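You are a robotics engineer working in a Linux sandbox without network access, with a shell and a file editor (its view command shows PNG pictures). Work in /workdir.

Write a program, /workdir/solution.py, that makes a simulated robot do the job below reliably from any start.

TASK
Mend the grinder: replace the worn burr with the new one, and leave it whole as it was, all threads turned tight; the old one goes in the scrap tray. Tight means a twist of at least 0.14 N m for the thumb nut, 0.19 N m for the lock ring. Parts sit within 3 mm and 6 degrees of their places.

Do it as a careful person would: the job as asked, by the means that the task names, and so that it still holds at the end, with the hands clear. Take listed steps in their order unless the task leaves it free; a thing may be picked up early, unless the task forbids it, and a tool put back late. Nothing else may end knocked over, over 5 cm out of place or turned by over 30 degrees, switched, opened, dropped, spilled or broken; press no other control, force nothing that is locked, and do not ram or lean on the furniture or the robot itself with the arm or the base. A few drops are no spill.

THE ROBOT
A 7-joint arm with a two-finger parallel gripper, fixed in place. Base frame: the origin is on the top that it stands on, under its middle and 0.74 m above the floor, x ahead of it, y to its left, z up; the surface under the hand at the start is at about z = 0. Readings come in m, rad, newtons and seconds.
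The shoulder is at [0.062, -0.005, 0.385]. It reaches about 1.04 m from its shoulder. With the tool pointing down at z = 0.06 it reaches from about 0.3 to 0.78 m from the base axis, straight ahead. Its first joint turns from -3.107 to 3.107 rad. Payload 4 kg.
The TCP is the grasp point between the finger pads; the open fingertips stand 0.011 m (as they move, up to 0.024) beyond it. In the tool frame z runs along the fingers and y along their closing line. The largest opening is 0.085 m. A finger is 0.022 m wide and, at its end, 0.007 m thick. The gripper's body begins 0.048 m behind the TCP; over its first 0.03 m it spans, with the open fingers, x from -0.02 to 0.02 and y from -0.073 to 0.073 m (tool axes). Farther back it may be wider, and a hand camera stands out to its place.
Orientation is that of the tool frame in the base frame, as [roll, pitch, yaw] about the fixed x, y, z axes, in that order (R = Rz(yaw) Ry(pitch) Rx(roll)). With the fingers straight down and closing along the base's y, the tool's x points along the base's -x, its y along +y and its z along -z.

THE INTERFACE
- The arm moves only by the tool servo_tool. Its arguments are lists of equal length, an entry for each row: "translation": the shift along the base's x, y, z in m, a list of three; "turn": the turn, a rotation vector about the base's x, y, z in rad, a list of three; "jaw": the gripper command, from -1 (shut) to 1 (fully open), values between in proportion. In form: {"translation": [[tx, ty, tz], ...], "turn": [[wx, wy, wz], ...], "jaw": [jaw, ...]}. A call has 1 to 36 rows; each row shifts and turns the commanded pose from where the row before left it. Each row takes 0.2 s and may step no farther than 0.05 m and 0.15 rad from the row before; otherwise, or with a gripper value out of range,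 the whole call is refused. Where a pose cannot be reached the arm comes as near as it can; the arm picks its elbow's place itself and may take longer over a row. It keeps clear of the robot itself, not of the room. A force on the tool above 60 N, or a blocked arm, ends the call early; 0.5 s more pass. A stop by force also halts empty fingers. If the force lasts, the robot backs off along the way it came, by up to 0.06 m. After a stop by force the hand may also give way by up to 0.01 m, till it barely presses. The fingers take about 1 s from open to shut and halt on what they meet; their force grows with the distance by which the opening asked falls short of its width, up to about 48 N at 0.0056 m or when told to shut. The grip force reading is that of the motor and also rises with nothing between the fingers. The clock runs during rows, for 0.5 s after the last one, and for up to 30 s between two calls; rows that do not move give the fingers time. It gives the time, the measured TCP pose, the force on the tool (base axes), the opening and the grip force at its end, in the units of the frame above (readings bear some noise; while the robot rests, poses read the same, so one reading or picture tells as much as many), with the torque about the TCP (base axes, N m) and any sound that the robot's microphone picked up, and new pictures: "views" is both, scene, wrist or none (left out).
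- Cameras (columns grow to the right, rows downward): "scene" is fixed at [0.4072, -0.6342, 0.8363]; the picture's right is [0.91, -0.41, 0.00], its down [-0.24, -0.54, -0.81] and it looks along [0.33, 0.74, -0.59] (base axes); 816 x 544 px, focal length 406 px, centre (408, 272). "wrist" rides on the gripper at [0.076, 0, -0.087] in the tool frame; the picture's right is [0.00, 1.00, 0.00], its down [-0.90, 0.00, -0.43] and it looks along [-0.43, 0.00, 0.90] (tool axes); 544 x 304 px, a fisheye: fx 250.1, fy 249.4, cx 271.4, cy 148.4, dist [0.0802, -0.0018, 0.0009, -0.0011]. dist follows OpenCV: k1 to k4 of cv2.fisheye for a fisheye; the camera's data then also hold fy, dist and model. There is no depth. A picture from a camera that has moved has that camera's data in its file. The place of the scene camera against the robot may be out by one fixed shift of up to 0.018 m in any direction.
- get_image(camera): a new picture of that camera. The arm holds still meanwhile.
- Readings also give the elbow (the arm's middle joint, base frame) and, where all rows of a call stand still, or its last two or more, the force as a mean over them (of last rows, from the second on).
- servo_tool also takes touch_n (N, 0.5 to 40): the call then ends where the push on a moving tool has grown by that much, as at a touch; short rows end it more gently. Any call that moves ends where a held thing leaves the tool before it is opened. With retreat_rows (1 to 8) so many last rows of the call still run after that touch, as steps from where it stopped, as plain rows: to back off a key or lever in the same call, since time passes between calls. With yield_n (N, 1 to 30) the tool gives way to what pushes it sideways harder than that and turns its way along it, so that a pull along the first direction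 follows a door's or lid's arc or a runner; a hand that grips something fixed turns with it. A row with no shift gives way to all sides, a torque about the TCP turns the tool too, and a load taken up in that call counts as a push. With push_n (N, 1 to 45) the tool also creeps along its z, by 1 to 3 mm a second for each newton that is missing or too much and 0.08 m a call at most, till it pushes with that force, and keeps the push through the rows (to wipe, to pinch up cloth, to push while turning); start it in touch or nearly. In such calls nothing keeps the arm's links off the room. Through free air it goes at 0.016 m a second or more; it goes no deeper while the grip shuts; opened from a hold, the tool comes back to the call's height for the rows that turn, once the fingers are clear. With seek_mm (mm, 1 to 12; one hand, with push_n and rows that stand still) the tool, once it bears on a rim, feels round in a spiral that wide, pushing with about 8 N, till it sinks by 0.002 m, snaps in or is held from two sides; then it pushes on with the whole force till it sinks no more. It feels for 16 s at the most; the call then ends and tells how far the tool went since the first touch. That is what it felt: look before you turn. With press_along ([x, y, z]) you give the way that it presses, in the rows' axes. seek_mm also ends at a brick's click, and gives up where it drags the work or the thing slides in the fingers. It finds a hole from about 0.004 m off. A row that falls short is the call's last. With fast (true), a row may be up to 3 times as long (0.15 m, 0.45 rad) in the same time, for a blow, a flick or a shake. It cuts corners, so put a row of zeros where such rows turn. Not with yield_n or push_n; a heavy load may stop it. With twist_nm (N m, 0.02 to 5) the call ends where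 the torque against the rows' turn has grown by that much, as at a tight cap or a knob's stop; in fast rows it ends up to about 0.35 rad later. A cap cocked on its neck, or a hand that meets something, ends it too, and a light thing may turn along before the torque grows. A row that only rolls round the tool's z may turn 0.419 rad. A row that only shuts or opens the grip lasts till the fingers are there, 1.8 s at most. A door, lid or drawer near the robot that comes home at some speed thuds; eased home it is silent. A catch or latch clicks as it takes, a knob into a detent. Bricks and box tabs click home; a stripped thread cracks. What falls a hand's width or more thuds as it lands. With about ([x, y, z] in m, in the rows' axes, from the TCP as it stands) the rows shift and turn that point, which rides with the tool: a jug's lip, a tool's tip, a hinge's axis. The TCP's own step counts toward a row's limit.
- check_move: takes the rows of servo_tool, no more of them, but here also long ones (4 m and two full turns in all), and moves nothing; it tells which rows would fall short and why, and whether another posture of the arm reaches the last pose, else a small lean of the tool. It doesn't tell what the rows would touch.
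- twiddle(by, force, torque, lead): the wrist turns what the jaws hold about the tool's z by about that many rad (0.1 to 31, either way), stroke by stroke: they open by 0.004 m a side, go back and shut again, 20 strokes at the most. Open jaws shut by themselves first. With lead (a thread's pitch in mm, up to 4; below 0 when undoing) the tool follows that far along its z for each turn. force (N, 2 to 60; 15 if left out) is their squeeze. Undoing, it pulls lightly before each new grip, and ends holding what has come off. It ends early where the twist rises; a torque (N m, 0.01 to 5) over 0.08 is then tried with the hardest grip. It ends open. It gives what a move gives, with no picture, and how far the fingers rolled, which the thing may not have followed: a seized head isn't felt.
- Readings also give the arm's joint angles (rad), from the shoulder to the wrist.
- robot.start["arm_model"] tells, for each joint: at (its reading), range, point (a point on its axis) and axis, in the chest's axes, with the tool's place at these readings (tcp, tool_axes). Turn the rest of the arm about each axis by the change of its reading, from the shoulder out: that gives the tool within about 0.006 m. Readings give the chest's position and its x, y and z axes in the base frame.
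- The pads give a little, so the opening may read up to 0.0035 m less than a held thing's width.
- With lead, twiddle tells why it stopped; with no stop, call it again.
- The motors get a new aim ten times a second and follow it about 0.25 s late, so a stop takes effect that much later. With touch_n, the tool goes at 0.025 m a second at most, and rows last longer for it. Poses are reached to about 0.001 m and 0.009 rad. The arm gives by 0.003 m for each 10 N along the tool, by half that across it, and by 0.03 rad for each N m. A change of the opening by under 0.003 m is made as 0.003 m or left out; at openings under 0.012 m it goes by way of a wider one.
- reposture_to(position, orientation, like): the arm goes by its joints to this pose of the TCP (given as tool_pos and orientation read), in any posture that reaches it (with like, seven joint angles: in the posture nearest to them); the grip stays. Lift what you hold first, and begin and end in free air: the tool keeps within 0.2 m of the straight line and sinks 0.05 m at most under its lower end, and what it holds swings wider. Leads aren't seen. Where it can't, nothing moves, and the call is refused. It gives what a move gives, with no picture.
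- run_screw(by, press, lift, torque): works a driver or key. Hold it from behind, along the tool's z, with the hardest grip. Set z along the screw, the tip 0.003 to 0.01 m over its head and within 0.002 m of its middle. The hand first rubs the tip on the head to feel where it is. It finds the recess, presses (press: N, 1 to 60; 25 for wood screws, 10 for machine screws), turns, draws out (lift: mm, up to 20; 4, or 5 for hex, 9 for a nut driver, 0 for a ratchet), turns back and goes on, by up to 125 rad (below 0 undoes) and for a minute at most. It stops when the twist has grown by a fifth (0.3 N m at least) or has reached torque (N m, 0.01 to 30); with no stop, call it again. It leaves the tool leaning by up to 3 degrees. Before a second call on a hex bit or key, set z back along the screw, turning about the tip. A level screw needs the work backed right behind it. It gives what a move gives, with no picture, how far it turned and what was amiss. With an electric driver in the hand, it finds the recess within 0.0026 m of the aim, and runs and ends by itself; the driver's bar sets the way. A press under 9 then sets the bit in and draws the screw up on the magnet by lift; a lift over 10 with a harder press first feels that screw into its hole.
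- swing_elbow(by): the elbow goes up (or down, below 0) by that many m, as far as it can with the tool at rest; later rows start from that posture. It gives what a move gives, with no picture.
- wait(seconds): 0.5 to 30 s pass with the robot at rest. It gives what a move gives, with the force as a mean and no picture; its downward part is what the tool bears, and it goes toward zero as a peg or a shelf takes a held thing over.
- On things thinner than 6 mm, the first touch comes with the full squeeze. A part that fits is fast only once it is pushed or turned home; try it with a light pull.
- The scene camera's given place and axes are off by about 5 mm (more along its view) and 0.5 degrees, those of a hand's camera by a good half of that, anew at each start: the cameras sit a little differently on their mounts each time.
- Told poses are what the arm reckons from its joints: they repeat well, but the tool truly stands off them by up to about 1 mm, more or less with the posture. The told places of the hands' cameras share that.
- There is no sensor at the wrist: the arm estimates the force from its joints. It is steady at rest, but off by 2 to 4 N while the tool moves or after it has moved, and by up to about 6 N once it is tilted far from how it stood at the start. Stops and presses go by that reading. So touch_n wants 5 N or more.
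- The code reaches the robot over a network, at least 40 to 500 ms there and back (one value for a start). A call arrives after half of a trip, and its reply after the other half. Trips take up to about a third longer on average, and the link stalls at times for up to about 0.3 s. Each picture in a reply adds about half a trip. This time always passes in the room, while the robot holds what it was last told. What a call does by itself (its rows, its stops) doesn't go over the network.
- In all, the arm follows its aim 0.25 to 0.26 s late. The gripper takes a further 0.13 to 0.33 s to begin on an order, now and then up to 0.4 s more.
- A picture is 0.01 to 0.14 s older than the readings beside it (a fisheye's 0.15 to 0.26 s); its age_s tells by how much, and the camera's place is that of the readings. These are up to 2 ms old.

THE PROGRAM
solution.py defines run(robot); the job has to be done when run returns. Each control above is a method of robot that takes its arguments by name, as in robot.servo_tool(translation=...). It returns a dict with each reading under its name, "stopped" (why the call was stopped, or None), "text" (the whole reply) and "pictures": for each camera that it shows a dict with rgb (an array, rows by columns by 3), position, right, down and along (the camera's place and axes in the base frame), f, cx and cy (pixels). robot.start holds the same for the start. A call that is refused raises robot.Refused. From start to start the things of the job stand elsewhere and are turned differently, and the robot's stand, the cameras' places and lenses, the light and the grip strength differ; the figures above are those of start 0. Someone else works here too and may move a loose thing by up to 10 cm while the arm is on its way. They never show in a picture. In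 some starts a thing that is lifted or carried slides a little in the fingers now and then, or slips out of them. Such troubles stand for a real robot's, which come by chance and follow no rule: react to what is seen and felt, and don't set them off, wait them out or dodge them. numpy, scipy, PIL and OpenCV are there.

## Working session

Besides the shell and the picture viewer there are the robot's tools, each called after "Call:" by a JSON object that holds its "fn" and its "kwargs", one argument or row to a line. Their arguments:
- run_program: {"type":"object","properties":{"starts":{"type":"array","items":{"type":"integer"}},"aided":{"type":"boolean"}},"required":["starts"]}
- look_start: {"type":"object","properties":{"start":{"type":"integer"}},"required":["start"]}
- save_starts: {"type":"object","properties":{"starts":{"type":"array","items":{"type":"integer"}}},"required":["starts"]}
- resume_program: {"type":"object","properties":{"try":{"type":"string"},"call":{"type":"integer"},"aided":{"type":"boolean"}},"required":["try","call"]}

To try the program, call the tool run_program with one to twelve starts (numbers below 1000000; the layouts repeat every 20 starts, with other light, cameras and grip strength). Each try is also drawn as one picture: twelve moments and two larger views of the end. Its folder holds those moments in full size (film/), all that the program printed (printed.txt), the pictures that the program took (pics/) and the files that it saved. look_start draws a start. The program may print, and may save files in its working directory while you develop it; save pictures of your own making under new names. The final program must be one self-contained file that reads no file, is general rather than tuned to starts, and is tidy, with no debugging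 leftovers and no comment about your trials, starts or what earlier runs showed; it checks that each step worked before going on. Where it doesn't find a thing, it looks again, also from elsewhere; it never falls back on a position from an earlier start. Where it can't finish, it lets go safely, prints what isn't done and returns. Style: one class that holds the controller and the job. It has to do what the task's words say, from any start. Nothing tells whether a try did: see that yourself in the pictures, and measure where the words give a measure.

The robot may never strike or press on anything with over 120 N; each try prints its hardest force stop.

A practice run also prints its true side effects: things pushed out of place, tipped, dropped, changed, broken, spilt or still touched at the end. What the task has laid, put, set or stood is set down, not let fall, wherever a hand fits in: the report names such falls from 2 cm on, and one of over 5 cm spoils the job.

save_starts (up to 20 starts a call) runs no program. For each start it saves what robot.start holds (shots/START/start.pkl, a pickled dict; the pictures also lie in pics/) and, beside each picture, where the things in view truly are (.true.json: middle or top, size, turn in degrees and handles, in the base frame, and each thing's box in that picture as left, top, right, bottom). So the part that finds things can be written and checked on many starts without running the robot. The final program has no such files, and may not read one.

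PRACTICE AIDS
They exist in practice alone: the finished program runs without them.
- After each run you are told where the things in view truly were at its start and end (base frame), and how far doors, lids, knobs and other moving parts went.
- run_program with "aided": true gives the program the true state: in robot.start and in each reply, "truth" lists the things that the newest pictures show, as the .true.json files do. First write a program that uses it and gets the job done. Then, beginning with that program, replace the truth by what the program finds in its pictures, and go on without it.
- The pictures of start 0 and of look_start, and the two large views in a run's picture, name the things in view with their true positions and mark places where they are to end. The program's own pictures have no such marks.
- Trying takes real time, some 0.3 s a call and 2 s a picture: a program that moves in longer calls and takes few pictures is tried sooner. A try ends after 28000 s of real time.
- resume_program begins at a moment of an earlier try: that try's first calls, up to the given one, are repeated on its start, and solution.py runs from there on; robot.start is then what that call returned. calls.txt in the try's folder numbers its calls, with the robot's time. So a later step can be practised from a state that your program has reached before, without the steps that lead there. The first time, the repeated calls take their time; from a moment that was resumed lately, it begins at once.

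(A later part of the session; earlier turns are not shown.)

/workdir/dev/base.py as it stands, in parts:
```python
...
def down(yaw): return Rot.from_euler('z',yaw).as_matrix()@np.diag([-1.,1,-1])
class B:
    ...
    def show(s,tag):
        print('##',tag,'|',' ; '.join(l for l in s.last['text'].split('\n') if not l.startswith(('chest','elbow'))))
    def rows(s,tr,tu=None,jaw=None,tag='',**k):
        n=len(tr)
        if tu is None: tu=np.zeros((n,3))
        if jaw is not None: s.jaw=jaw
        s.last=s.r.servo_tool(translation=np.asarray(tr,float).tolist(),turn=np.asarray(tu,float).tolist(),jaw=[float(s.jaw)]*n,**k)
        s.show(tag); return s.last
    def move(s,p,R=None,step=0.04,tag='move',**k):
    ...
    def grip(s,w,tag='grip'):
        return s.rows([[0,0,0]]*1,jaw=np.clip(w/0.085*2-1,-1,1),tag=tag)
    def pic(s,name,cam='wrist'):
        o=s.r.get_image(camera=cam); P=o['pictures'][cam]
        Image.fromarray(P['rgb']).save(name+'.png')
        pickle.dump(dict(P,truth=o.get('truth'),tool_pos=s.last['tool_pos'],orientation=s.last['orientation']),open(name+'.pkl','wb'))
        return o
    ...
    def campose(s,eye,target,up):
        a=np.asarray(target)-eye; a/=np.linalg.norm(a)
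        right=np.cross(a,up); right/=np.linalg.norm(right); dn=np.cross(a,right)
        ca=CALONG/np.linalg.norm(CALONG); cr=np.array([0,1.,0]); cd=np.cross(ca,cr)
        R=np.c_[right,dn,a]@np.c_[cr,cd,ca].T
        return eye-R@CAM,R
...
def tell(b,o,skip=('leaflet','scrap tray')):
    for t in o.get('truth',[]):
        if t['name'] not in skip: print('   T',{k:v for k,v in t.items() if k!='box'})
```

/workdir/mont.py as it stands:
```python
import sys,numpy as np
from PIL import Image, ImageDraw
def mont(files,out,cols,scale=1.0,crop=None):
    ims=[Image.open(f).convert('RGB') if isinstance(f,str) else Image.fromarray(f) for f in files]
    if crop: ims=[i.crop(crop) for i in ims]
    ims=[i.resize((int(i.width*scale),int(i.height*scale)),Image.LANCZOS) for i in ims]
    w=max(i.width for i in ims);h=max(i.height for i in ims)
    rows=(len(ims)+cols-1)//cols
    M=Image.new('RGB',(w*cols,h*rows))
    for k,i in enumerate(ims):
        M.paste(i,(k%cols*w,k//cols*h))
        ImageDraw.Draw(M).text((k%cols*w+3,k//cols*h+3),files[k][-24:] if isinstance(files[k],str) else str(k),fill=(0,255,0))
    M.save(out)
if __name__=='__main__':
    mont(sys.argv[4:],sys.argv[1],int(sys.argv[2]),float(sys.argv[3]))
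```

Call:
{"fn": "run_program", "kwargs": {
  "starts": [0],
  "aided": true
}}

```text
start 0: the program ran to its end; ended at 67 s after 42 calls; force stops 0; side effects: none; picture: runs/003_start0/film.png
truly, at the start (base frame, m): new burr middle [0.38, -0.059, 0.013], turned 11.0 degrees; lock ring middle [0.39, 0.12, 0.153], turned 0.0 degrees; bean hopper middle [0.39, 0.12, 0.192], turned 0.0 degrees; hopper lid middle [0.39, 0.12, 0.23], turned 0.0 degrees; scrap tray top [0.679, 0.204, 0.004], turned -6.0 degrees
truly, at the end (base frame, m): new burr middle [0.38, -0.059, 0.013], turned 11.0 degrees; bean feeder middle [0.39, 0.12, 0.164], turned 0.0 degrees; thumb nut middle [0.39, 0.12, 0.175], turned 0.0 degrees; ring burr middle [0.39, 0.12, 0.146], turned 0.0 degrees; lock ring middle [0.39, 0.12, 0.153], turned 0.0 degrees; bean hopper middle [0.551, -0.06, 0.03], turned 0.0 degrees; hopper lid middle [0.551, 0.051, 0.014], turned 0.0 degrees; worn burr middle [0.39, 0.12, 0.147], turned 0.0 degrees; scrap tray top [0.679, 0.204, 0.004], turned -6.0 degrees; scrap tray middle [0.679, 0.204, 0.013], turned -6.0 degrees
 0.169]}
   T {'name': 'thumb nut', 'centre': [0.39, 0.12, 0.175], 'size': [0.021, 0.021, 0.012], 'yaw': 0.0, 'tilt': 0, 'foot_top_z': [0.169, 0.181]}
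   T {'name': 'ring burr', 'centre': [0.39, 0.12, 0.146], 'size': [0.052, 0.046, 0.028], 'yaw': 0.0, 'tilt': 0, 'foot_top_z': [0.132, 0.16]}
   T {'name': 'lock ring', 'centre': [0.39, 0.12, 0.153], 'size': [0.059, 0.059, 0.035], 'yaw': 0.0, 'tilt': 0, 'foot_top_z': [0.135, 0.17]}
   T {'name': 'bean hopper', 'centre': [0.551, -0.06, 0.03], 'size': [0.057, 0.057, 0.06], 'yaw': 0.0, 'tilt': 0, 'foot_top_z': [0.0, 0.06]}
   T {'name': 'hopper lid', 'centre': [0.551, 0.051, 0.014], 'size': [0.058, 0.058, 0.028], 'yaw': 0.0, 'tilt': 0, 'foot_top_z': [0.0, 0.028]}
   T {'name': 'worn burr', 'centre': [0.39, 0.12, 0.147], 'size': [0.03, 0.03, 0.026], 'yaw': 0.0, 'tilt': 0, 'foot_top_z': [0.134, 0.16]}
## move | time_s: 64.3 ; tool_pos: [0.3299, 0.1197, 0.2008] ; orientation: [3.138, -0.004, 0.0] ; wrist_force: [-0.5, 0.7, -0.1] ; moment: [-0.02, -0.12, -0.03] ; finger_gap: 0.0853 ; grip_force: 0.1 ; joint angles: [0.356, 0.335, -0.077, 2.283, 0.061, 0.522, -0.482] ; joints allow a turn about the tool's z of: [4.014, -4.887]
   T {'name': 'new burr', 'centre': [0.38, -0.059, 0.013], 'size': [0.03, 0.03, 0.026], 'yaw': 11.0, 'tilt': 0, 'foot_top_z': [0.0, 0.026]}
   T {'name': 'thumb nut', 'centre': [0.39, 0.12, 0.175], 'size': [0.021, 0.021, 0.012], 'yaw': 0.0, 'tilt': 0, 'foot_top_z': [0.169, 0.181]}
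   T {'name': 'ring burr', 'centre': [0.39, 0.12, 0.146], 'size': [0.052, 0.046, 0.028], 'yaw': 0.0, 'tilt': 0, 'foot_top_z': [0.132, 0.16]}
   T {'name': 'lock ring', 'centre': [0.39, 0.12, 0.153], 'size': [0.059, 0.059, 0.035], 'yaw': 0.0, 'tilt': 0, 'foot_top_z': [0.135, 0.17]}
   T {'name': 'bean hopper', 'centre': [0.551, -0.06, 0.03], 'size': [0.057, 0.057, 0.06], 'yaw': 0.0, 'tilt': 0, 'foot_top_z': [0.0, 0.06]}
   T {'name': 'hopper lid', 'centre': [0.551, 0.051, 0.014], 'size': [0.058, 0.058, 0.028], 'yaw': 0.0, 'tilt': 0, 'foot_top_z': [0.0, 0.028]}
   T {'name': 'worn burr', 'centre': [0.39, 0.12, 0.147], 'size': [0.03, 0.03, 0.026], 'yaw': 0.0, 'tilt': 0, 'foot_top_z': [0.134, 0.16]}
## move | time_s: 66.8 ; tool_pos: [0.3893, 0.1207, 0.2102] ; orientation: [3.141, 0.007, 0.002] ; wrist_force: [0.3, 1.0, -0.1] ; moment: [-0.14, -0.04, 0.04] ; finger_gap: 0.0853 ; grip_force: 0.2 ; joint angles: [0.284, 0.407, -0.079, 2.098, 0.047, 0.646, -0.393] ; joints allow a turn about the tool's z of: [4.014, -4.712]
```

```bash
cd /workdir; R=runs/003_start0; grep '##' $R/printed.txt | sed 's/ ; joint angles.*//' | cut -c1-260; grep -m1 feeder $R/printed.txt; python3 mont.py v/a.png 3 1.2 $R/{a0,a1,a2,a3,b0,b1,b2,b3,b4,c0,c1,a4}.png
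```

```text
## repost | time_s: 8.0 ; tool_pos: [0.3894, 0.1203, 0.36] ; orientation: [3.14, 0.003, 0.002] ; wrist_force: [-1.4, -0.9, -0.6] ; moment: [0.17, -0.37, 0.03] ; finger_gap: 0.0853 ; grip_force: 0.0
## move | time_s: 10.0 ; tool_pos: [0.3911, 0.1201, 0.2795] ; orientation: [-3.14, -0.003, 0.0] ; wrist_force: [-1.3, 0.5, -0.2] ; moment: [-0.02, -0.38, -0.01] ; finger_gap: 0.0853 ; grip_force: 0.0
## grip | time_s: 12.3 ; tool_pos: [0.3908, 0.1199, 0.2799] ; orientation: [-3.14, -0.005, 0.0] ; wrist_force: [-1.6, 0.2, -0.4] ; mean force: [-1.48, 0.19, -0.43] ; moment: [0.02, -0.42, -0.03] ; finger_gap: 0.04 ; grip_force: 0.0
## move | time_s: 14.2 ; tool_pos: [0.3897, 0.1202, 0.2547] ; orientation: [-3.14, -0.005, 0.0] ; wrist_force: [0.1, 0.0, 1.6] ; moment: [0.08, -0.14, 0.18] ; finger_gap: 0.04 ; grip_force: 0.1
## grip | time_s: 15.8 ; tool_pos: [0.3891, 0.1197, 0.2553] ; orientation: [-3.142, 0.004, 0.0] ; wrist_force: [-1.3, -0.4, -1.0] ; mean force: [-1.06, -0.15, -0.45] ; moment: [0.15, -0.32, 0.12] ; finger_gap: 0.018 ; grip_force: 47.6
## move | time_s: 18.2 ; tool_pos: [0.3901, 0.1202, 0.2741] ; orientation: [-3.142, 0.004, 0.0] ; wrist_force: [0.0, -1.3, -1.1] ; moment: [0.26, -0.15, -0.14] ; finger_gap: 0.018 ; grip_force: 46.9
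## move | time_s: 19.2 ; tool_pos: [0.3904, 0.1205, 0.3006] ; orientation: [3.138, -0.005, 0.0] ; wrist_force: [0.2, 0.7, -1.0] ; moment: [0.02, -0.1, -0.11] ; finger_gap: 0.018 ; grip_force: 48.1
## move | time_s: 21.7 ; tool_pos: [0.5505, 0.0495, 0.3003] ; orientation: [-3.138, -0.004, 0.0] ; wrist_force: [-0.6, -0.1, -0.5] ; moment: [0.04, -0.3, -0.04] ; finger_gap: 0.018 ; grip_force: 47.6
## move | time_s: 23.9 ; tool_pos: [0.5501, 0.0499, 0.0487] ; orientation: [-3.138, 0.0, 0.0] ; wrist_force: [-0.6, 0.6, 0.4] ; moment: [-0.05, -0.27, 0.0] ; finger_gap: 0.018 ; grip_force: 47.6
## touch | time_s: 26.3 ; tool_pos: [0.5496, 0.0505, 0.0392] ; orientation: [3.138, 0.005, 0.0] ; wrist_force: [-1.0, 0.1, -0.2] ; moment: [0.1, -0.19, 0.03] ; finger_gap: 0.018 ; grip_force: 47.5
## grip | time_s: 27.9 ; tool_pos: [0.5496, 0.0505, 0.0391] ; orientation: [3.138, 0.005, 0.0] ; wrist_force: [-1.0, 0.2, -0.6] ; mean force: [-0.86, 0.21, -0.58] ; moment: [0.09, -0.2, 0.02] ; finger_gap: 0.0504 ; grip_force: 0.0
## move | time_s: 29.1 ; tool_pos: [0.5496, 0.0493, 0.1002] ; orientation: [3.142, -0.005, 0.0] ; wrist_force: [-1.1, 0.1, 0.3] ; moment: [-0.01, -0.23, 0.03] ; finger_gap: 0.0504 ; grip_force: 0.0
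## move | time_s: 31.6 ; tool_pos: [0.55, 0.0499, 0.2998] ; orientation: [-3.14, 0.0, 0.0] ; wrist_force: [0.3, 0.1, -0.5] ; moment: [0.06, -0.13, -0.03] ; finger_gap: 0.0853 ; grip_force: 0.0
## move | time_s: 33.4 ; tool_pos: [0.3902, 0.1202, 0.3001] ; orientation: [-3.14, -0.004, 0.0] ; wrist_force: [-0.2, 0.0, 0.8] ; moment: [0.16, -0.18, 0.01] ; finger_gap: 0.0853 ; grip_force: 0.0
## move | time_s: 35.2 ; tool_pos: [0.3299, 0.1202, 0.25] ; orientation: [3.136, 0.004, 0.002] ; wrist_force: [-1.0, -0.8, 0.9] ; moment: [0.21, -0.25, 0.01] ; finger_gap: 0.0853 ; grip_force: 0.1
## move | time_s: 37.0 ; tool_pos: [0.3906, 0.1196, 0.2499] ; orientation: [-3.138, 0.005, -0.009] ; wrist_force: [0.2, -0.6, -0.7] ; moment: [0.02, -0.04, 0.06] ; finger_gap: 0.0853 ; grip_force: 0.0
## move | time_s: 39.0 ; tool_pos: [0.3891, 0.1205, 0.2177] ; orientation: [3.141, -0.005, 0.009] ; wrist_force: [-0.2, -0.6, -1.2] ; moment: [0.15, -0.11, 0.05] ; finger_gap: 0.0853 ; grip_force: 0.1
## grip | time_s: 41.1 ; tool_pos: [0.3893, 0.1203, 0.2188] ; orientation: [3.141, -0.005, 0.009] ; wrist_force: [-0.3, -0.3, -0.5] ; mean force: [-0.25, -0.15, -0.62] ; moment: [0.09, -0.11, 0.03] ; finger_gap: 0.0568 ; grip_force: 18.0
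## move | time_s: 44.1 ; tool_pos: [0.3903, 0.1203, 0.2385] ; orientation: [-3.138, 0.005, 0.0] ; wrist_force: [0.0, -0.9, -0.3] ; moment: [0.23, -0.18, -0.16] ; finger_gap: 0.0568 ; grip_force: 17.5
## move | time_s: 45.1 ; tool_pos: [0.3905, 0.1203, 0.2709] ; orientation: [-3.141, -0.003, 0.0] ; wrist_force: [0.2, -0.3, -0.6] ; moment: [0.04, -0.1, -0.14] ; finger_gap: 0.0568 ; grip_force: 17.8
## move | time_s: 48.0 ; tool_pos: [0.5501, -0.061, 0.2698] ; orientation: [3.133, 0.002, -0.007] ; wrist_force: [-2.1, 0.3, -0.7] ; moment: [-0.07, -0.37, 0.04] ; finger_gap: 0.0568 ; grip_force: 17.0
## move | time_s: 50.0 ; tool_pos: [0.5502, -0.0596, 0.0655] ; orientation: [-3.134, -0.005, 0.002] ; wrist_force: [-0.8, -0.1, -0.2] ; moment: [0.0, -0.2, 0.07] ; finger_gap: 0.0568 ; grip_force: 17.4
## touch | time_s: 52.3 ; tool_pos: [0.5499, -0.06, 0.0566] ; orientation: [3.14, 0.002, 0.002] ; wrist_force: [-1.8, 0.1, 1.8] ; moment: [-0.04, -0.33, 0.13] ; finger_gap: 0.0568 ; grip_force: 18.1
## grip | time_s: 54.0 ; tool_pos: [0.5499, -0.0599, 0.0565] ; orientation: [3.14, 0.002, 0.002] ; wrist_force: [-1.5, 0.3, 1.4] ; mean force: [-1.55, 0.23, 1.45] ; moment: [-0.03, -0.33, 0.13] ; finger_gap: 0.0853 ; grip_force: 0.1
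## move | time_s: 55.3 ; tool_pos: [0.5497, -0.0597, 0.1204] ; orientation: [3.14, 0.0, 0.002] ; wrist_force: [0.5, 0.3, -0.6] ; moment: [0.04, -0.08, -0.1] ; finger_gap: 0.0853 ; grip_force: 0.1
## move | time_s: 58.2 ; tool_pos: [0.5503, -0.0604, 0.2688] ; orientation: [3.14, 0.002, 0.002] ; wrist_force: [-1.8, 0.4, -0.8] ; moment: [0.04, -0.3, 0.02] ; finger_gap: 0.0853 ; grip_force: 0.1
## move | time_s: 61.2 ; tool_pos: [0.3902, 0.1199, 0.2711] ; orientation: [-3.137, -0.004, -0.009] ; wrist_force: [-0.6, 1.0, 1.8] ; moment: [-0.03, -0.18, -0.12] ; finger_gap: 0.0853 ; grip_force: 0.1
## move | time_s: 62.5 ; tool_pos: [0.3905, 0.12, 0.2098] ; orientation: [3.138, 0.0, 0.0] ; wrist_force: [0.6, -0.8, 0.9] ; moment: [0.09, -0.03, -0.04] ; finger_gap: 0.0853 ; grip_force: 0.2
## move | time_s: 64.3 ; tool_pos: [0.3299, 0.1197, 0.2008] ; orientation: [3.138, -0.004, 0.0] ; wrist_force: [-0.5, 0.7, -0.1] ; moment: [-0.02, -0.12, -0.03] ; finger_gap: 0.0853 ; grip_force: 0.1
## move | time_s: 66.8 ; tool_pos: [0.3893, 0.1207, 0.2102] ; orientation: [3.141, 0.007, 0.002] ; wrist_force: [0.3, 1.0, -0.1] ; moment: [-0.14, -0.04, 0.04] ; finger_gap: 0.0853 ; grip_force: 0.2
   T {'name': 'bean feeder', 'centre': [0.39, 0.12, 0.164], 'size': [0.02, 0.02, 0.009], 'yaw': 0.0, 'tilt': 0, 'foot_top_z': [0.16, 0.169]}
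```

View /workdir/v/a.png

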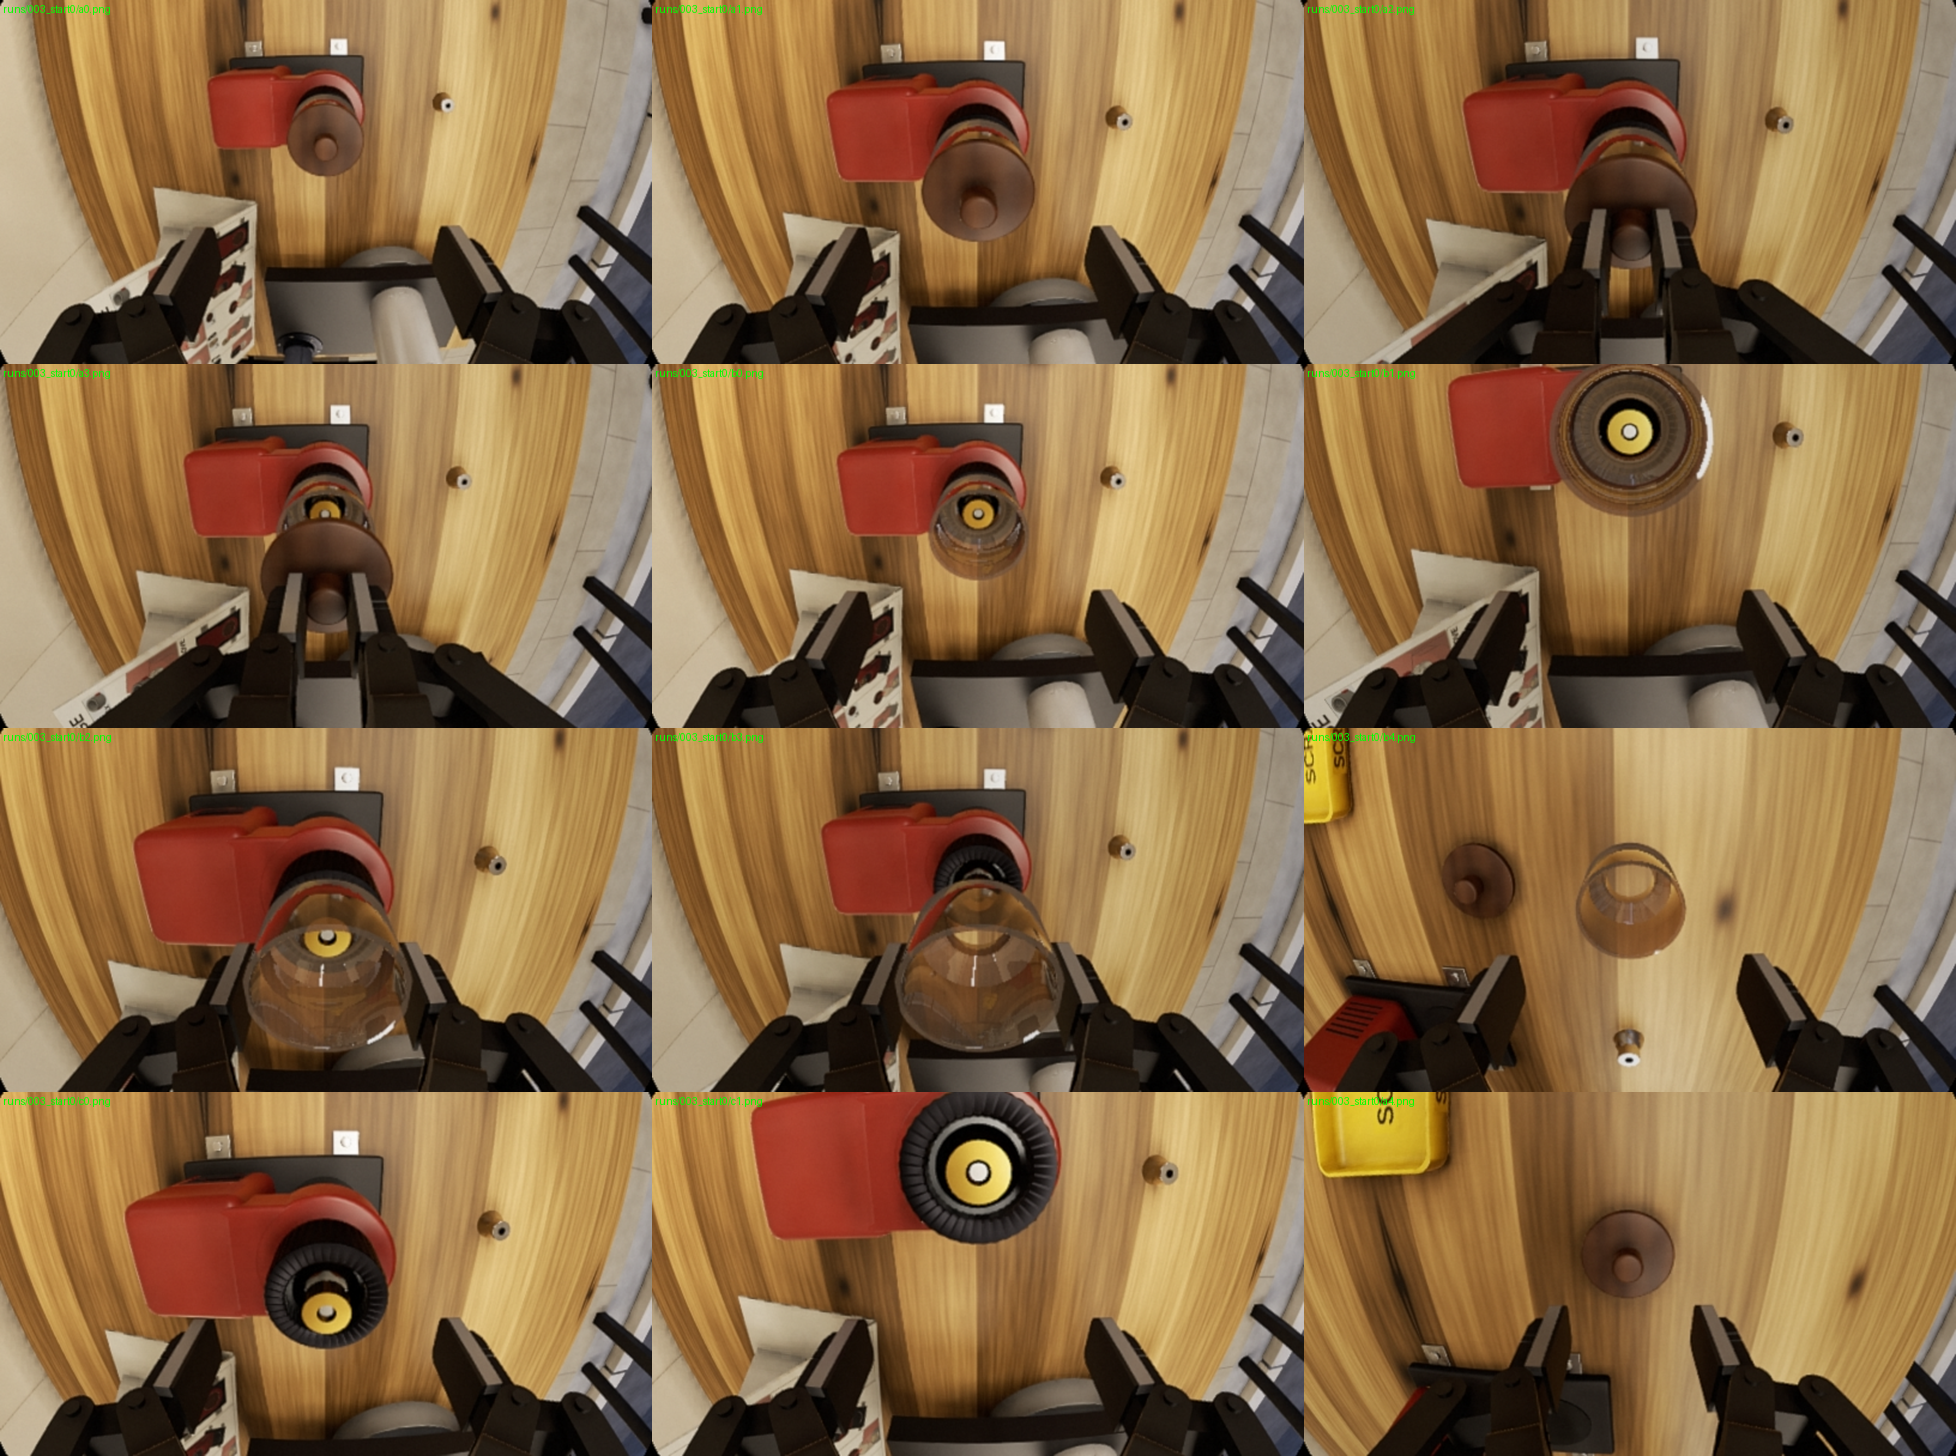

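```bash
cd /workdir; tail -2 runs/003_start0/calls.txt
cat > dev/cam.py <<'E'
import numpy as np,pickle,cv2
def load(f): return pickle.load(open(f,'rb'))
def axes(P): return np.array([P['right'],P['down'],P['along']])
def proj(P,X):
    c=(np.asarray(X,float)-P['position'])@axes(P).T
    if 'dist' in P:
        r=np.hypot(c[...,0],c[...,1])+1e-12; th=np.arctan2(r,c[...,2]); k=P['dist']; t2=th*th
        s=th*(1+t2*(k[0]+t2*(k[1]+t2*(k[2]+t2*k[3]))))/r
        return np.stack([P['cx']+P['f']*s*c[...,0],P['cy']+P['fy']*s*c[...,1]],-1)
    return np.stack([P['cx']+P['f']*c[...,0]/c[...,2],P['cy']+P['f']*c[...,1]/c[...,2]],-1)
def ray(P,uv):
    x=(uv[0]-P['cx'])/P['f']; y=(uv[1]-P['cy'])/P.get('fy',P['f'])
    if 'dist' in P:
        td=np.hypot(x,y); th=td; k=P['dist']
        for _ in range(20): t2=th*th; th=td/(1+t2*(k[0]+t2*(k[1]+t2*(k[2]+t2*k[3]))))
        v=np.array([x/td*np.sin(th),y/td*np.sin(th),np.cos(th)])
    else: v=np.array([x,y,1])/np.sqrt(1+x*x+y*y)
    return v@axes(P)
def onz(P,uv,z):
    d=ray(P,uv); return P['position']+d*(z-P['position'][2])/d[2]
def tri(*obs):
    A=0;b=0
    for P,uv in obs:
        d=ray(P,uv); M=np.eye(3)-np.outer(d,d); A=A+M; b=b+M@P['position']
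    return np.linalg.solve(A,b)
def ortho(P,c,z,half,res):
    n=int(round(half/res)); a=np.arange(-n,n+1)*res
    X,Y=np.meshgrid(c[0]+a,c[1]-a); uv=proj(P,np.stack([X,Y,X*0+z],-1)).astype(np.float32)
    return cv2.remap(P['rgb'],uv[...,0],uv[...,1],cv2.INTER_CUBIC)
E
cat > t1.py <<'E'
from dev.cam import *
np.set_printoptions(precision=4,suppress=True)
R='runs/003_start0/'
a0,c0,c1=[load(R+n+'.pkl') for n in('a0','c0','c1')]
print(tri((a0,(209/1.2,78/1.2)),(c0,(127/1.2,(1212-1092)/1.2))))
print(tri((a0,(216/1.2,146/1.2)),(c0,(141/1.2,(1311-1092)/1.2)),(c1,((765-652)/1.2,(1240-1092)/1.2))))
from mont import *
mont([ortho(P,[0.39,0.16],z,0.1,0.0004) for z in (0.13,0.14) for P in (a0,c0,c1)],'v/a.png',3)
E
python3 t1.py
cat > dev/e3.py <<'E'
def run(robot):
    b=B(robot); g=np.array([0.39,0.12]); R=down(np.pi)
    for k in range(3): b.rows([[0,0,0]],tag='still')
    for k in range(6): b.rows([[0.0003,0,0]],tag='tiny')
    for k in range(6): b.rows([[-0.0003,0,0]],tag='tiny-')
    b.grip(0.068); b.move([*g,0.172],R,touch_n=8); b.pic('d0')
    b.last=robot.twiddle(by=-6.0,force=30,lead=-2); b.show('twiddle'); tell(b,b.pic('d1'))
    b.last=robot.twiddle(by=-20.0,force=30,lead=-2,torque=1.0); b.show('twiddle'); tell(b,b.pic('d2'))
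E
cat dev/base.py dev/e3.py > solution.py
```

```text
41 64.6 s get_image
42 66.8 s servo_tool
[0.4315 0.2418 0.1354]
[0.3582 0.2449 0.1395]
```

View /workdir/v/a.png

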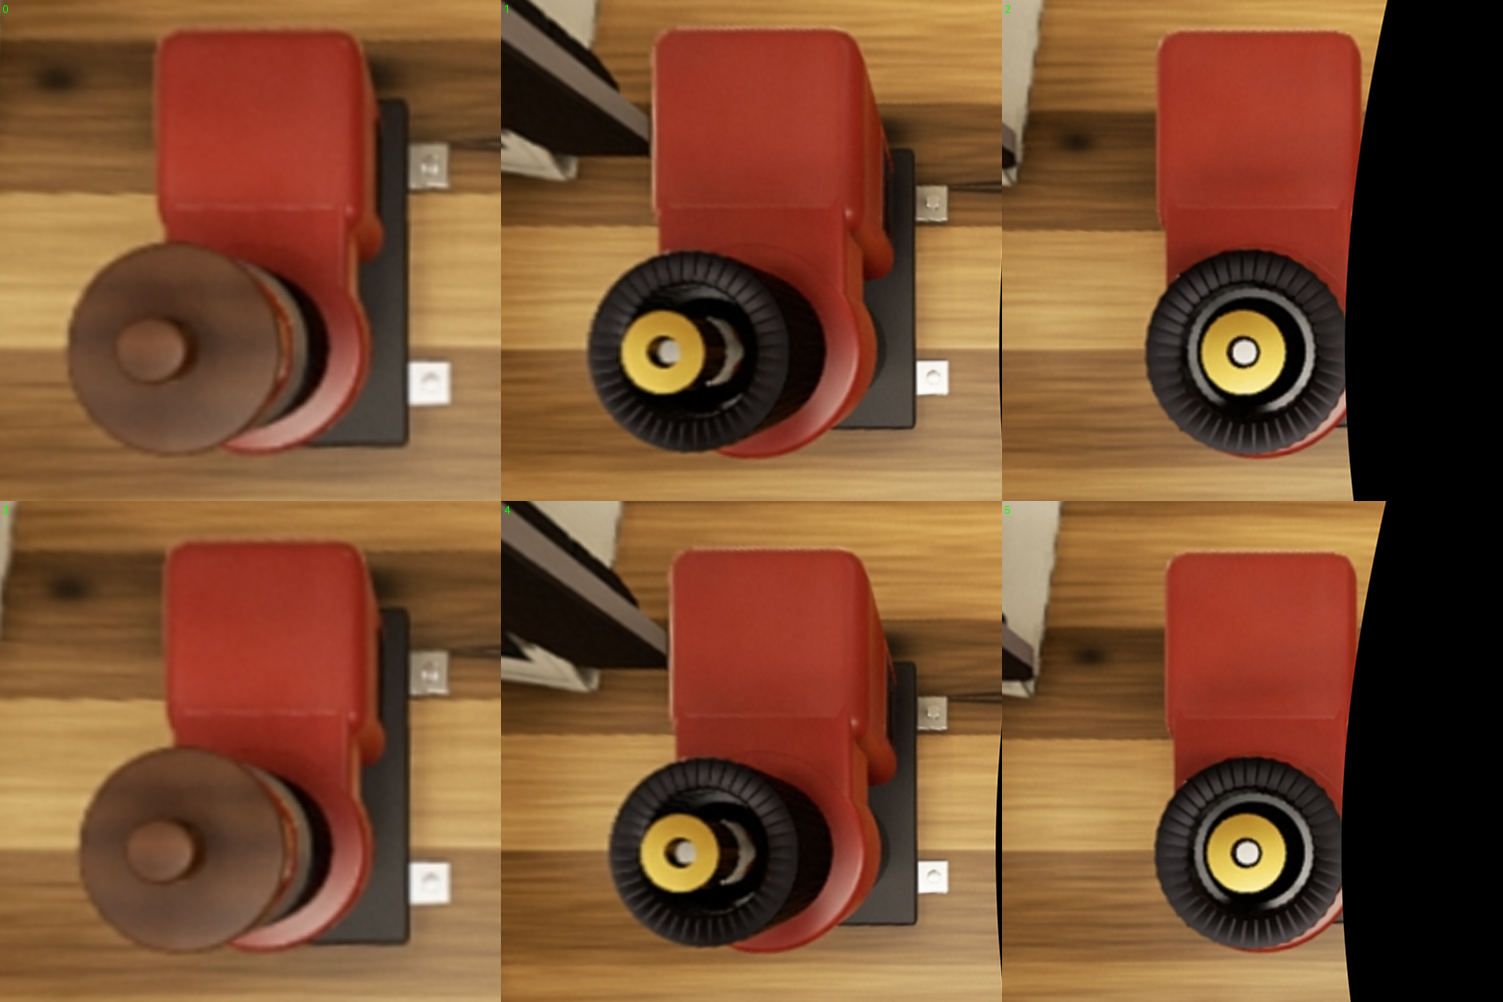

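Call:
{"fn": "resume_program", "kwargs": {
  "try": "003_start0",
  "call": 42,
  "aided": true
}}

```text
start 0: the program ran to its end; ended at 163 s after 22 calls; force stops 0; side effects: burr lock is still touched; picture: runs/004_start0/film.png
truly, at the start (base frame, m): new burr middle [0.38, -0.059, 0.013], turned 11.0 degrees; lock ring middle [0.39, 0.12, 0.153], turned 0.0 degrees; bean hopper middle [0.39, 0.12, 0.192], turned 0.0 degrees; hopper lid middle [0.39, 0.12, 0.23], turned 0.0 degrees; scrap tray top [0.679, 0.204, 0.004], turned -6.0 degrees
truly, at the end (base frame, m): new burr middle [0.38, -0.059, 0.013], turned 11.0 degrees; bean feeder middle [0.39, 0.12, 0.164], turned 0.0 degrees; thumb nut middle [0.39, 0.12, 0.175], turned 0.0 degrees; ring burr middle [0.39, 0.12, 0.146], turned 0.0 degrees; lock ring middle [0.39, 0.12, 0.162], turned 64.0 degrees; bean hopper middle [0.551, -0.06, 0.03], turned 0.0 degrees; hopper lid middle [0.551, 0.051, 0.014], turned 0.0 degrees; scrap tray top [0.679, 0.204, 0.004], turned -6.0 degrees; scrap tray middle [0.679, 0.204, 0.013], turned -6.0 degrees
; strokes: 4
   T {'name': 'new burr', 'centre': [0.38, -0.059, 0.013], 'size': [0.03, 0.03, 0.026], 'yaw': 11.0, 'tilt': 0, 'foot_top_z': [0.0, 0.026]}
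   T {'name': 'bean feeder', 'centre': [0.39, 0.12, 0.164], 'size': [0.02, 0.02, 0.009], 'yaw': 0.0, 'tilt': 0, 'foot_top_z': [0.16, 0.169]}
   T {'name': 'thumb nut', 'centre': [0.39, 0.12, 0.175], 'size': [0.021, 0.021, 0.012], 'yaw': 0.0, 'tilt': 0, 'foot_top_z': [0.169, 0.181]}
   T {'name': 'ring burr', 'centre': [0.39, 0.12, 0.146], 'size': [0.052, 0.046, 0.028], 'yaw': 0.0, 'tilt': 0, 'foot_top_z': [0.132, 0.16]}
   T {'name': 'lock ring', 'centre': [0.39, 0.12, 0.155], 'size': [0.059, 0.059, 0.035], 'yaw': -16.0, 'tilt': 0, 'foot_top_z': [0.137, 0.172]}
   T {'name': 'bean hopper', 'centre': [0.551, -0.06, 0.03], 'size': [0.057, 0.057, 0.06], 'yaw': 0.0, 'tilt': 0, 'foot_top_z': [0.0, 0.06]}
   T {'name': 'hopper lid', 'centre': [0.551, 0.051, 0.014], 'size': [0.058, 0.058, 0.028], 'yaw': 0.0, 'tilt': 0, 'foot_top_z': [0.0, 0.028]}
   T {'name': 'worn burr', 'centre': [0.39, 0.12, 0.147], 'size': [0.03, 0.03, 0.026], 'yaw': 0.0, 'tilt': 0, 'foot_top_z': [0.134, 0.16]}
## twiddle | time_s: 162.5 ; tool_pos: [0.3898, 0.12, 0.1822] ; orientation: [-3.136, -0.002, -2.035] ; wrist_force: [0.7, 0.2, -0.5] ; moment: [0.04, -0.02, -0.09] ; finger_gap: 0.0588 ; grip_force: 46.3 ; joint angles: [-0.408, 0.831, -1.175, 2.11, 1.011, 0.941, 2.889] ; fingers rolled: -7.679 ; strokes: 3 ; stopped: it has come off its thread and is still held
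   T {'name': 'new burr', 'centre': [0.38, -0.059, 0.013], 'size': [0.03, 0.03, 0.026], 'yaw': 11.0, 'tilt': 0, 'foot_top_z': [0.0, 0.026]}
   T {'name': 'bean feeder', 'centre': [0.39, 0.12, 0.164], 'size': [0.02, 0.02, 0.009], 'yaw': 0.0, 'tilt': 0, 'foot_top_z': [0.16, 0.169]}
   T {'name': 'thumb nut', 'centre': [0.39, 0.12, 0.175], 'size': [0.021, 0.021, 0.012], 'yaw': 0.0, 'tilt': 0, 'foot_top_z': [0.169, 0.181]}
   T {'name': 'ring burr', 'centre': [0.39, 0.12, 0.146], 'size': [0.052, 0.046, 0.028], 'yaw': 0.0, 'tilt': 0, 'foot_top_z': [0.132, 0.16]}
   T {'name': 'lock ring', 'centre': [0.39, 0.12, 0.162], 'size': [0.059, 0.059, 0.035], 'yaw': 64.0, 'tilt': 1, 'foot_top_z': [0.144, 0.18]}
   T {'name': 'bean hopper', 'centre': [0.551, -0.06, 0.03], 'size': [0.057, 0.057, 0.06], 'yaw': 0.0, 'tilt': 0, 'foot_top_z': [0.0, 0.06]}
   T {'name': 'hopper lid', 'centre': [0.551, 0.051, 0.014], 'size': [0.058, 0.058, 0.028], 'yaw': 0.0, 'tilt': 0, 'foot_top_z': [0.0, 0.028]}
```

```bash
cd /workdir; R=$(ls -d runs/* | tail -1); echo $R; grep -v "new burr\|hopper" $R/printed.txt | sed 's/ ; joint angles[^;]*//' | cut -c1-700; cat $R/calls.txt | tail -5
```

```text
runs/004_start0
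## still | time_s: 67.8 ; tool_pos: [0.3892, 0.1206, 0.2101] ; orientation: [3.141, 0.007, 0.002] ; wrist_force: [0.2, 1.0, -0.1] ; mean force: [0.28, 1.03, -0.11] ; moment: [-0.15, -0.06, 0.04] ; finger_gap: 0.0853 ; grip_force: 0.1; joints allow a turn about the tool's z of: [4.014, -4.712]
## still | time_s: 68.9 ; tool_pos: [0.3892, 0.1206, 0.2101] ; orientation: [3.141, 0.007, 0.002] ; wrist_force: [0.3, 1.0, -0.1] ; mean force: [0.27, 1.04, -0.12] ; moment: [-0.14, -0.05, 0.04] ; finger_gap: 0.0853 ; grip_force: 0.1; joints allow a turn about the tool's z of: [4.014, -4.712]
## still | time_s: 69.9 ; tool_pos: [0.3892, 0.1206, 0.2101] ; orientation: [3.141, 0.007, 0.002] ; wrist_force: [0.3, 1.0, -0.2] ; mean force: [0.27, 1.03, -0.12] ; moment: [-0.16, -0.05, 0.04] ; finger_gap: 0.0853 ; grip_force: 0.0; joints allow a turn about the tool's z of: [4.014, -4.712]
## tiny | time_s: 71.0 ; tool_pos: [0.3892, 0.1206, 0.2101] ; orientation: [3.141, 0.007, 0.002] ; wrist_force: [0.3, 0.9, -0.1] ; moment: [-0.14, -0.04, 0.05] ; finger_gap: 0.0853 ; grip_force: 0.1; joints allow a turn about the tool's z of: [4.014, -4.712]
## tiny | time_s: 72.0 ; tool_pos: [0.3896, 0.1214, 0.21] ; orientation: [3.141, 0.007, 0.002] ; wrist_force: [0.5, 0.9, -1.1] ; moment: [-0.15, -0.07, 0.04] ; finger_gap: 0.0853 ; grip_force: 0.0; joints allow a turn about the tool's z of: [4.014, -4.712]
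## tiny | time_s: 73.1 ; tool_pos: [0.3906, 0.1211, 0.2099] ; orientation: [3.141, 0.007, 0.0] ; wrist_force: [0.3, 0.4, 0.1] ; moment: [-0.11, -0.11, 0.06] ; finger_gap: 0.0853 ; grip_force: 0.0; joints allow a turn about the tool's z of: [4.014, -4.712]
## tiny | time_s: 74.1 ; tool_pos: [0.3904, 0.1211, 0.2099] ; orientation: [3.141, 0.007, 0.002] ; wrist_force: [0.1, 0.4, 0.1] ; moment: [-0.11, -0.13, 0.06] ; finger_gap: 0.0853 ; grip_force: 0.0; joints allow a turn about the tool's z of: [4.014, -4.712]
## tiny | time_s: 75.1 ; tool_pos: [0.3905, 0.1211, 0.2099] ; orientation: [3.141, 0.007, 0.002] ; wrist_force: [0.2, 0.5, 0.1] ; moment: [-0.13, -0.12, 0.06] ; finger_gap: 0.0853 ; grip_force: 0.1; joints allow a turn about the tool's z of: [4.014, -4.712]
## tiny | time_s: 76.1 ; tool_pos: [0.3905, 0.1211, 0.2099] ; orientation: [3.141, 0.007, 0.002] ; wrist_force: [0.2, 0.4, 0.1] ; moment: [-0.11, -0.13, 0.05] ; finger_gap: 0.0853 ; grip_force: 0.1; joints allow a turn about the tool's z of: [4.014, -4.712]
## tiny- | time_s: 77.2 ; tool_pos: [0.3905, 0.1211, 0.2099] ; orientation: [3.141, 0.007, 0.002] ; wrist_force: [0.2, 0.4, 0.1] ; moment: [-0.11, -0.11, 0.06] ; finger_gap: 0.0853 ; grip_force: 0.0; joints allow a turn about the tool's z of: [4.014, -4.712]
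## tiny- | time_s: 78.2 ; tool_pos: [0.3905, 0.1211, 0.2099] ; orientation: [3.141, 0.007, 0.002] ; wrist_force: [0.2, 0.4, 0.1] ; moment: [-0.11, -0.12, 0.05] ; finger_gap: 0.0853 ; grip_force: 0.1; joints allow a turn about the tool's z of: [4.014, -4.712]
## tiny- | time_s: 79.2 ; tool_pos: [0.3905, 0.1211, 0.2099] ; orientation: [3.141, 0.007, 0.002] ; wrist_force: [0.3, 0.4, 0.1] ; moment: [-0.1, -0.11, 0.06] ; finger_gap: 0.0853 ; grip_force: 0.0; joints allow a turn about the tool's z of: [4.014, -4.712]
## tiny- | time_s: 80.9 ; tool_pos: [0.3896, 0.1202, 0.2088] ; orientation: [3.141, 0.007, 0.0] ; wrist_force: [-0.4, -0.6, 0.0] ; moment: [0.1, -0.16, 0.08] ; finger_gap: 0.0853 ; grip_force: 0.1; joints allow a turn about the tool's z of: [4.014, -4.712]
## tiny- | time_s: 82.0 ; tool_pos: [0.3896, 0.1204, 0.209] ; orientation: [3.141, 0.007, 0.002] ; wrist_force: [-0.4, -0.6, 0.1] ; moment: [0.1, -0.17, 0.08] ; finger_gap: 0.0853 ; grip_force: 0.0; joints allow a turn about the tool's z of: [4.014, -4.712]
## tiny- | time_s: 83.0 ; tool_pos: [0.3896, 0.1204, 0.209] ; orientation: [3.141, 0.007, 0.002] ; wrist_force: [-0.3, -0.6, 0.0] ; moment: [0.09, -0.14, 0.08] ; finger_gap: 0.0853 ; grip_force: 0.1; joints allow a turn about the tool's z of: [4.014, -4.712]
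## grip | time_s: 84.4 ; tool_pos: [0.3896, 0.1204, 0.2089] ; orientation: [3.141, 0.007, 0.002] ; wrist_force: [-0.5, -0.6, 0.1] ; mean force: [-0.4, -0.58, 0.03] ; moment: [0.09, -0.19, 0.07] ; finger_gap: 0.0684 ; grip_force: 0.1; joints allow a turn about the tool's z of: [4.014, -4.712]
## move | time_s: 86.7 ; tool_pos: [0.3895, 0.1199, 0.1714] ; orientation: [-3.136, -0.003, 0.002] ; wrist_force: [-0.3, -0.9, 0.0] ; moment: [0.24, -0.11, 0.12] ; finger_gap: 0.0684 ; grip_force: 0.1; joints allow a turn about the tool's z of: [3.84, -4.538]
## twiddle | time_s: 124.0 ; tool_pos: [0.3897, 0.1201, 0.1744] ; orientation: [-3.14, -0.008, 2.854] ; wrist_force: [-1.1, 0.8, -0.1] ; mean force: [-1.25, 0.83, 0.05] ; moment: [-0.02, -0.24, -0.01] ; finger_gap: 0.0732 ; grip_force: 0.2; fingers rolled: -6.004 ; strokes: 4
   T {'name': 'bean feeder', 'centre': [0.39, 0.12, 0.164], 'size': [0.02, 0.02, 0.009], 'yaw': 0.0, 'tilt': 0, 'foot_top_z': [0.16, 0.169]}
   T {'name': 'thumb nut', 'centre': [0.39, 0.12, 0.175], 'size': [0.021, 0.021, 0.012], 'yaw': 0.0, 'tilt': 0, 'foot_top_z': [0.169, 0.181]}
   T {'name': 'ring burr', 'centre': [0.39, 0.12, 0.146], 'size': [0.052, 0.046, 0.028], 'yaw': 0.0, 'tilt': 0, 'foot_top_z': [0.132, 0.16]}
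   T {'name': 'lock ring', 'centre': [0.39, 0.12, 0.155], 'size': [0.059, 0.059, 0.035], 'yaw': -16.0, 'tilt': 0, 'foot_top_z': [0.137, 0.172]}
   T {'name': 'worn burr', 'centre': [0.39, 0.12, 0.147], 'size': [0.03, 0.03, 0.026], 'yaw': 0.0, 'tilt': 0, 'foot_top_z': [0.134, 0.16]}
## twiddle | time_s: 162.5 ; tool_pos: [0.3898, 0.12, 0.1822] ; orientation: [-3.136, -0.002, -2.035] ; wrist_force: [0.7, 0.2, -0.5] ; moment: [0.04, -0.02, -0.09] ; finger_gap: 0.0588 ; grip_force: 46.3; fingers rolled: -7.679 ; strokes: 3 ; stopped: it has come off its thread and is still held
   T {'name': 'bean feeder', 'centre': [0.39, 0.12, 0.164], 'size': [0.02, 0.02, 0.009], 'yaw': 0.0, 'tilt': 0, 'foot_top_z': [0.16, 0.169]}
   T {'name': 'thumb nut', 'centre': [0.39, 0.12, 0.175], 'size': [0.021, 0.021, 0.012], 'yaw': 0.0, 'tilt': 0, 'foot_top_z': [0.169, 0.181]}
   T {'name': 'ring burr', 'centre': [0.39, 0.12, 0.146], 'size': [0.052, 0.046, 0.028], 'yaw': 0.0, 'tilt': 0, 'foot_top_z': [0.132, 0.16]}
   T {'name': 'lock ring', 'centre': [0.39, 0.12, 0.162], 'size': [0.059, 0.059, 0.035], 'yaw': 64.0, 'tilt': 1, 'foot_top_z': [0.144, 0.18]}
60 87.0 s get_image
61 124.0 s twiddle
62 124.4 s get_image
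63 162.5 s twiddle
64 163.0 s get_image
```

```bash
cd /workdir; cat >> dev/base.py <<'E'
def only(o,*names):
    for t in o.get('truth',[]):
        if t['name'] in names: print('   T',t['name'],t.get('centre'),t['yaw'],t.get('tilt'),t.get('foot_top_z'),t['size'])
def repost(b,p,yaw):
    q1=np.arctan2(p[1],p[0]-0.06); q7=(yaw-q1)%(2*np.pi)-np.pi
    b.last=b.r.reposture_to(position=list(map(float,p)),orientation=Rot.from_matrix(down(yaw)).as_euler('xyz').tolist(),like=[q1,0.5,0,1.8,0,0.85,q7]); b.show('repost')
def park(b,P,ztcp,R,op,ztop=0.26):
    b.move([*b.p[:2],ztop],R); b.move([*P,ztop],R); b.move([*P,ztcp+0.01],R); b.move([*P,ztcp-0.006],R,step=0.002,touch_n=6,tag='touch'); b.grip(op); b.move([*P,ztcp+0.04],R)
E
cat > dev/e4.py <<'E'
def run(robot):
    b=B(robot); b.jaw=-1; g=np.array([0.39,0.12]); R=down(np.pi)
    b.move([*g,0.21],step=0.003); b.move([*g,0.30]); repost(b,[*g,0.30],np.pi); only(b.pic('e0'),'lock ring')
    park(b,[0.47,-0.02],0.038,R,0.075); only(b.pic('e1'),'lock ring')
    b.move([*b.p[:2],0.26],R,jaw=1); b.move([*g,0.26],R); b.move([*g,0.21],R); b.pic('f0')
    b.move([g[0]-0.05,g[1],0.20],R); b.pic('f1')
    b.move([g[0],g[1],0.26],R)
    t=np.array([*g,0.155]); d=np.array([0.85,0,0.52]); z=np.array([0,0,1.])
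    p,R2=b.campose(t+d*0.15,t+[0,0,0.02],-z); b.move(p+[0,0,0.06],R2); b.move(p,R2); b.pic('f2'); b.move(p+[0,0,0.06],R2)
    b.move([g[0],g[1],0.26],R); b.grip(0.06); b.move([*g,0.21],R); b.move([*g,0.171],R,touch_n=8); b.grip(0); b.pic('f3')
    b.move([*g,0.20],R,step=0.003); b.move([*g,0.24],R); only(b.pic('f4'),'ring burr')
    park(b,[0.47,-0.12],0.171-0.132,R,0.065); only(b.pic('f5'),'ring burr')
    b.move([*b.p[:2],0.26],R,jaw=1); b.move([*g,0.26],R); b.move([*g,0.20],R); b.pic('g0')
    b.move([g[0]-0.05,g[1],0.18],R); b.pic('g1'); b.move([g[0],g[1],0.26],R)
    b.move(p+[0,0,0.06],R2); b.move(p,R2); b.pic('g2'); b.move(p+[0,0,0.06],R2)
    b.move([g[0],g[1],0.26],R); b.grip(0.035); b.move([*g,0.22],R); b.move([*g,0.1945],R,touch_n=8); b.pic('g3')
    for k in range(8):
        b.last=robot.twiddle(by=-4.0,force=30,lead=-1.25,torque=1.0); b.show('twiddle'); only(b.pic('g4'),'thumb nut','bean feeder','worn burr')
        if b.last['stopped']: break
E
cat dev/base.py dev/e4.py > solution.py
cat > last.sh <<'E'
R=$(ls -d runs/* | tail -1); echo $R; sed 's/ ; joint angles[^;]*//; s/; joints allow[^;]*//; s/orientation/o/; s/wrist_force/F/; s/finger_gap/gap/; s/grip_force/gf/; s/tool_pos/p/; s/time_s/t/' $R/printed.txt | cut -c1-600; tail -1 $R/calls.txt
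E
```

```text
(no output)
```

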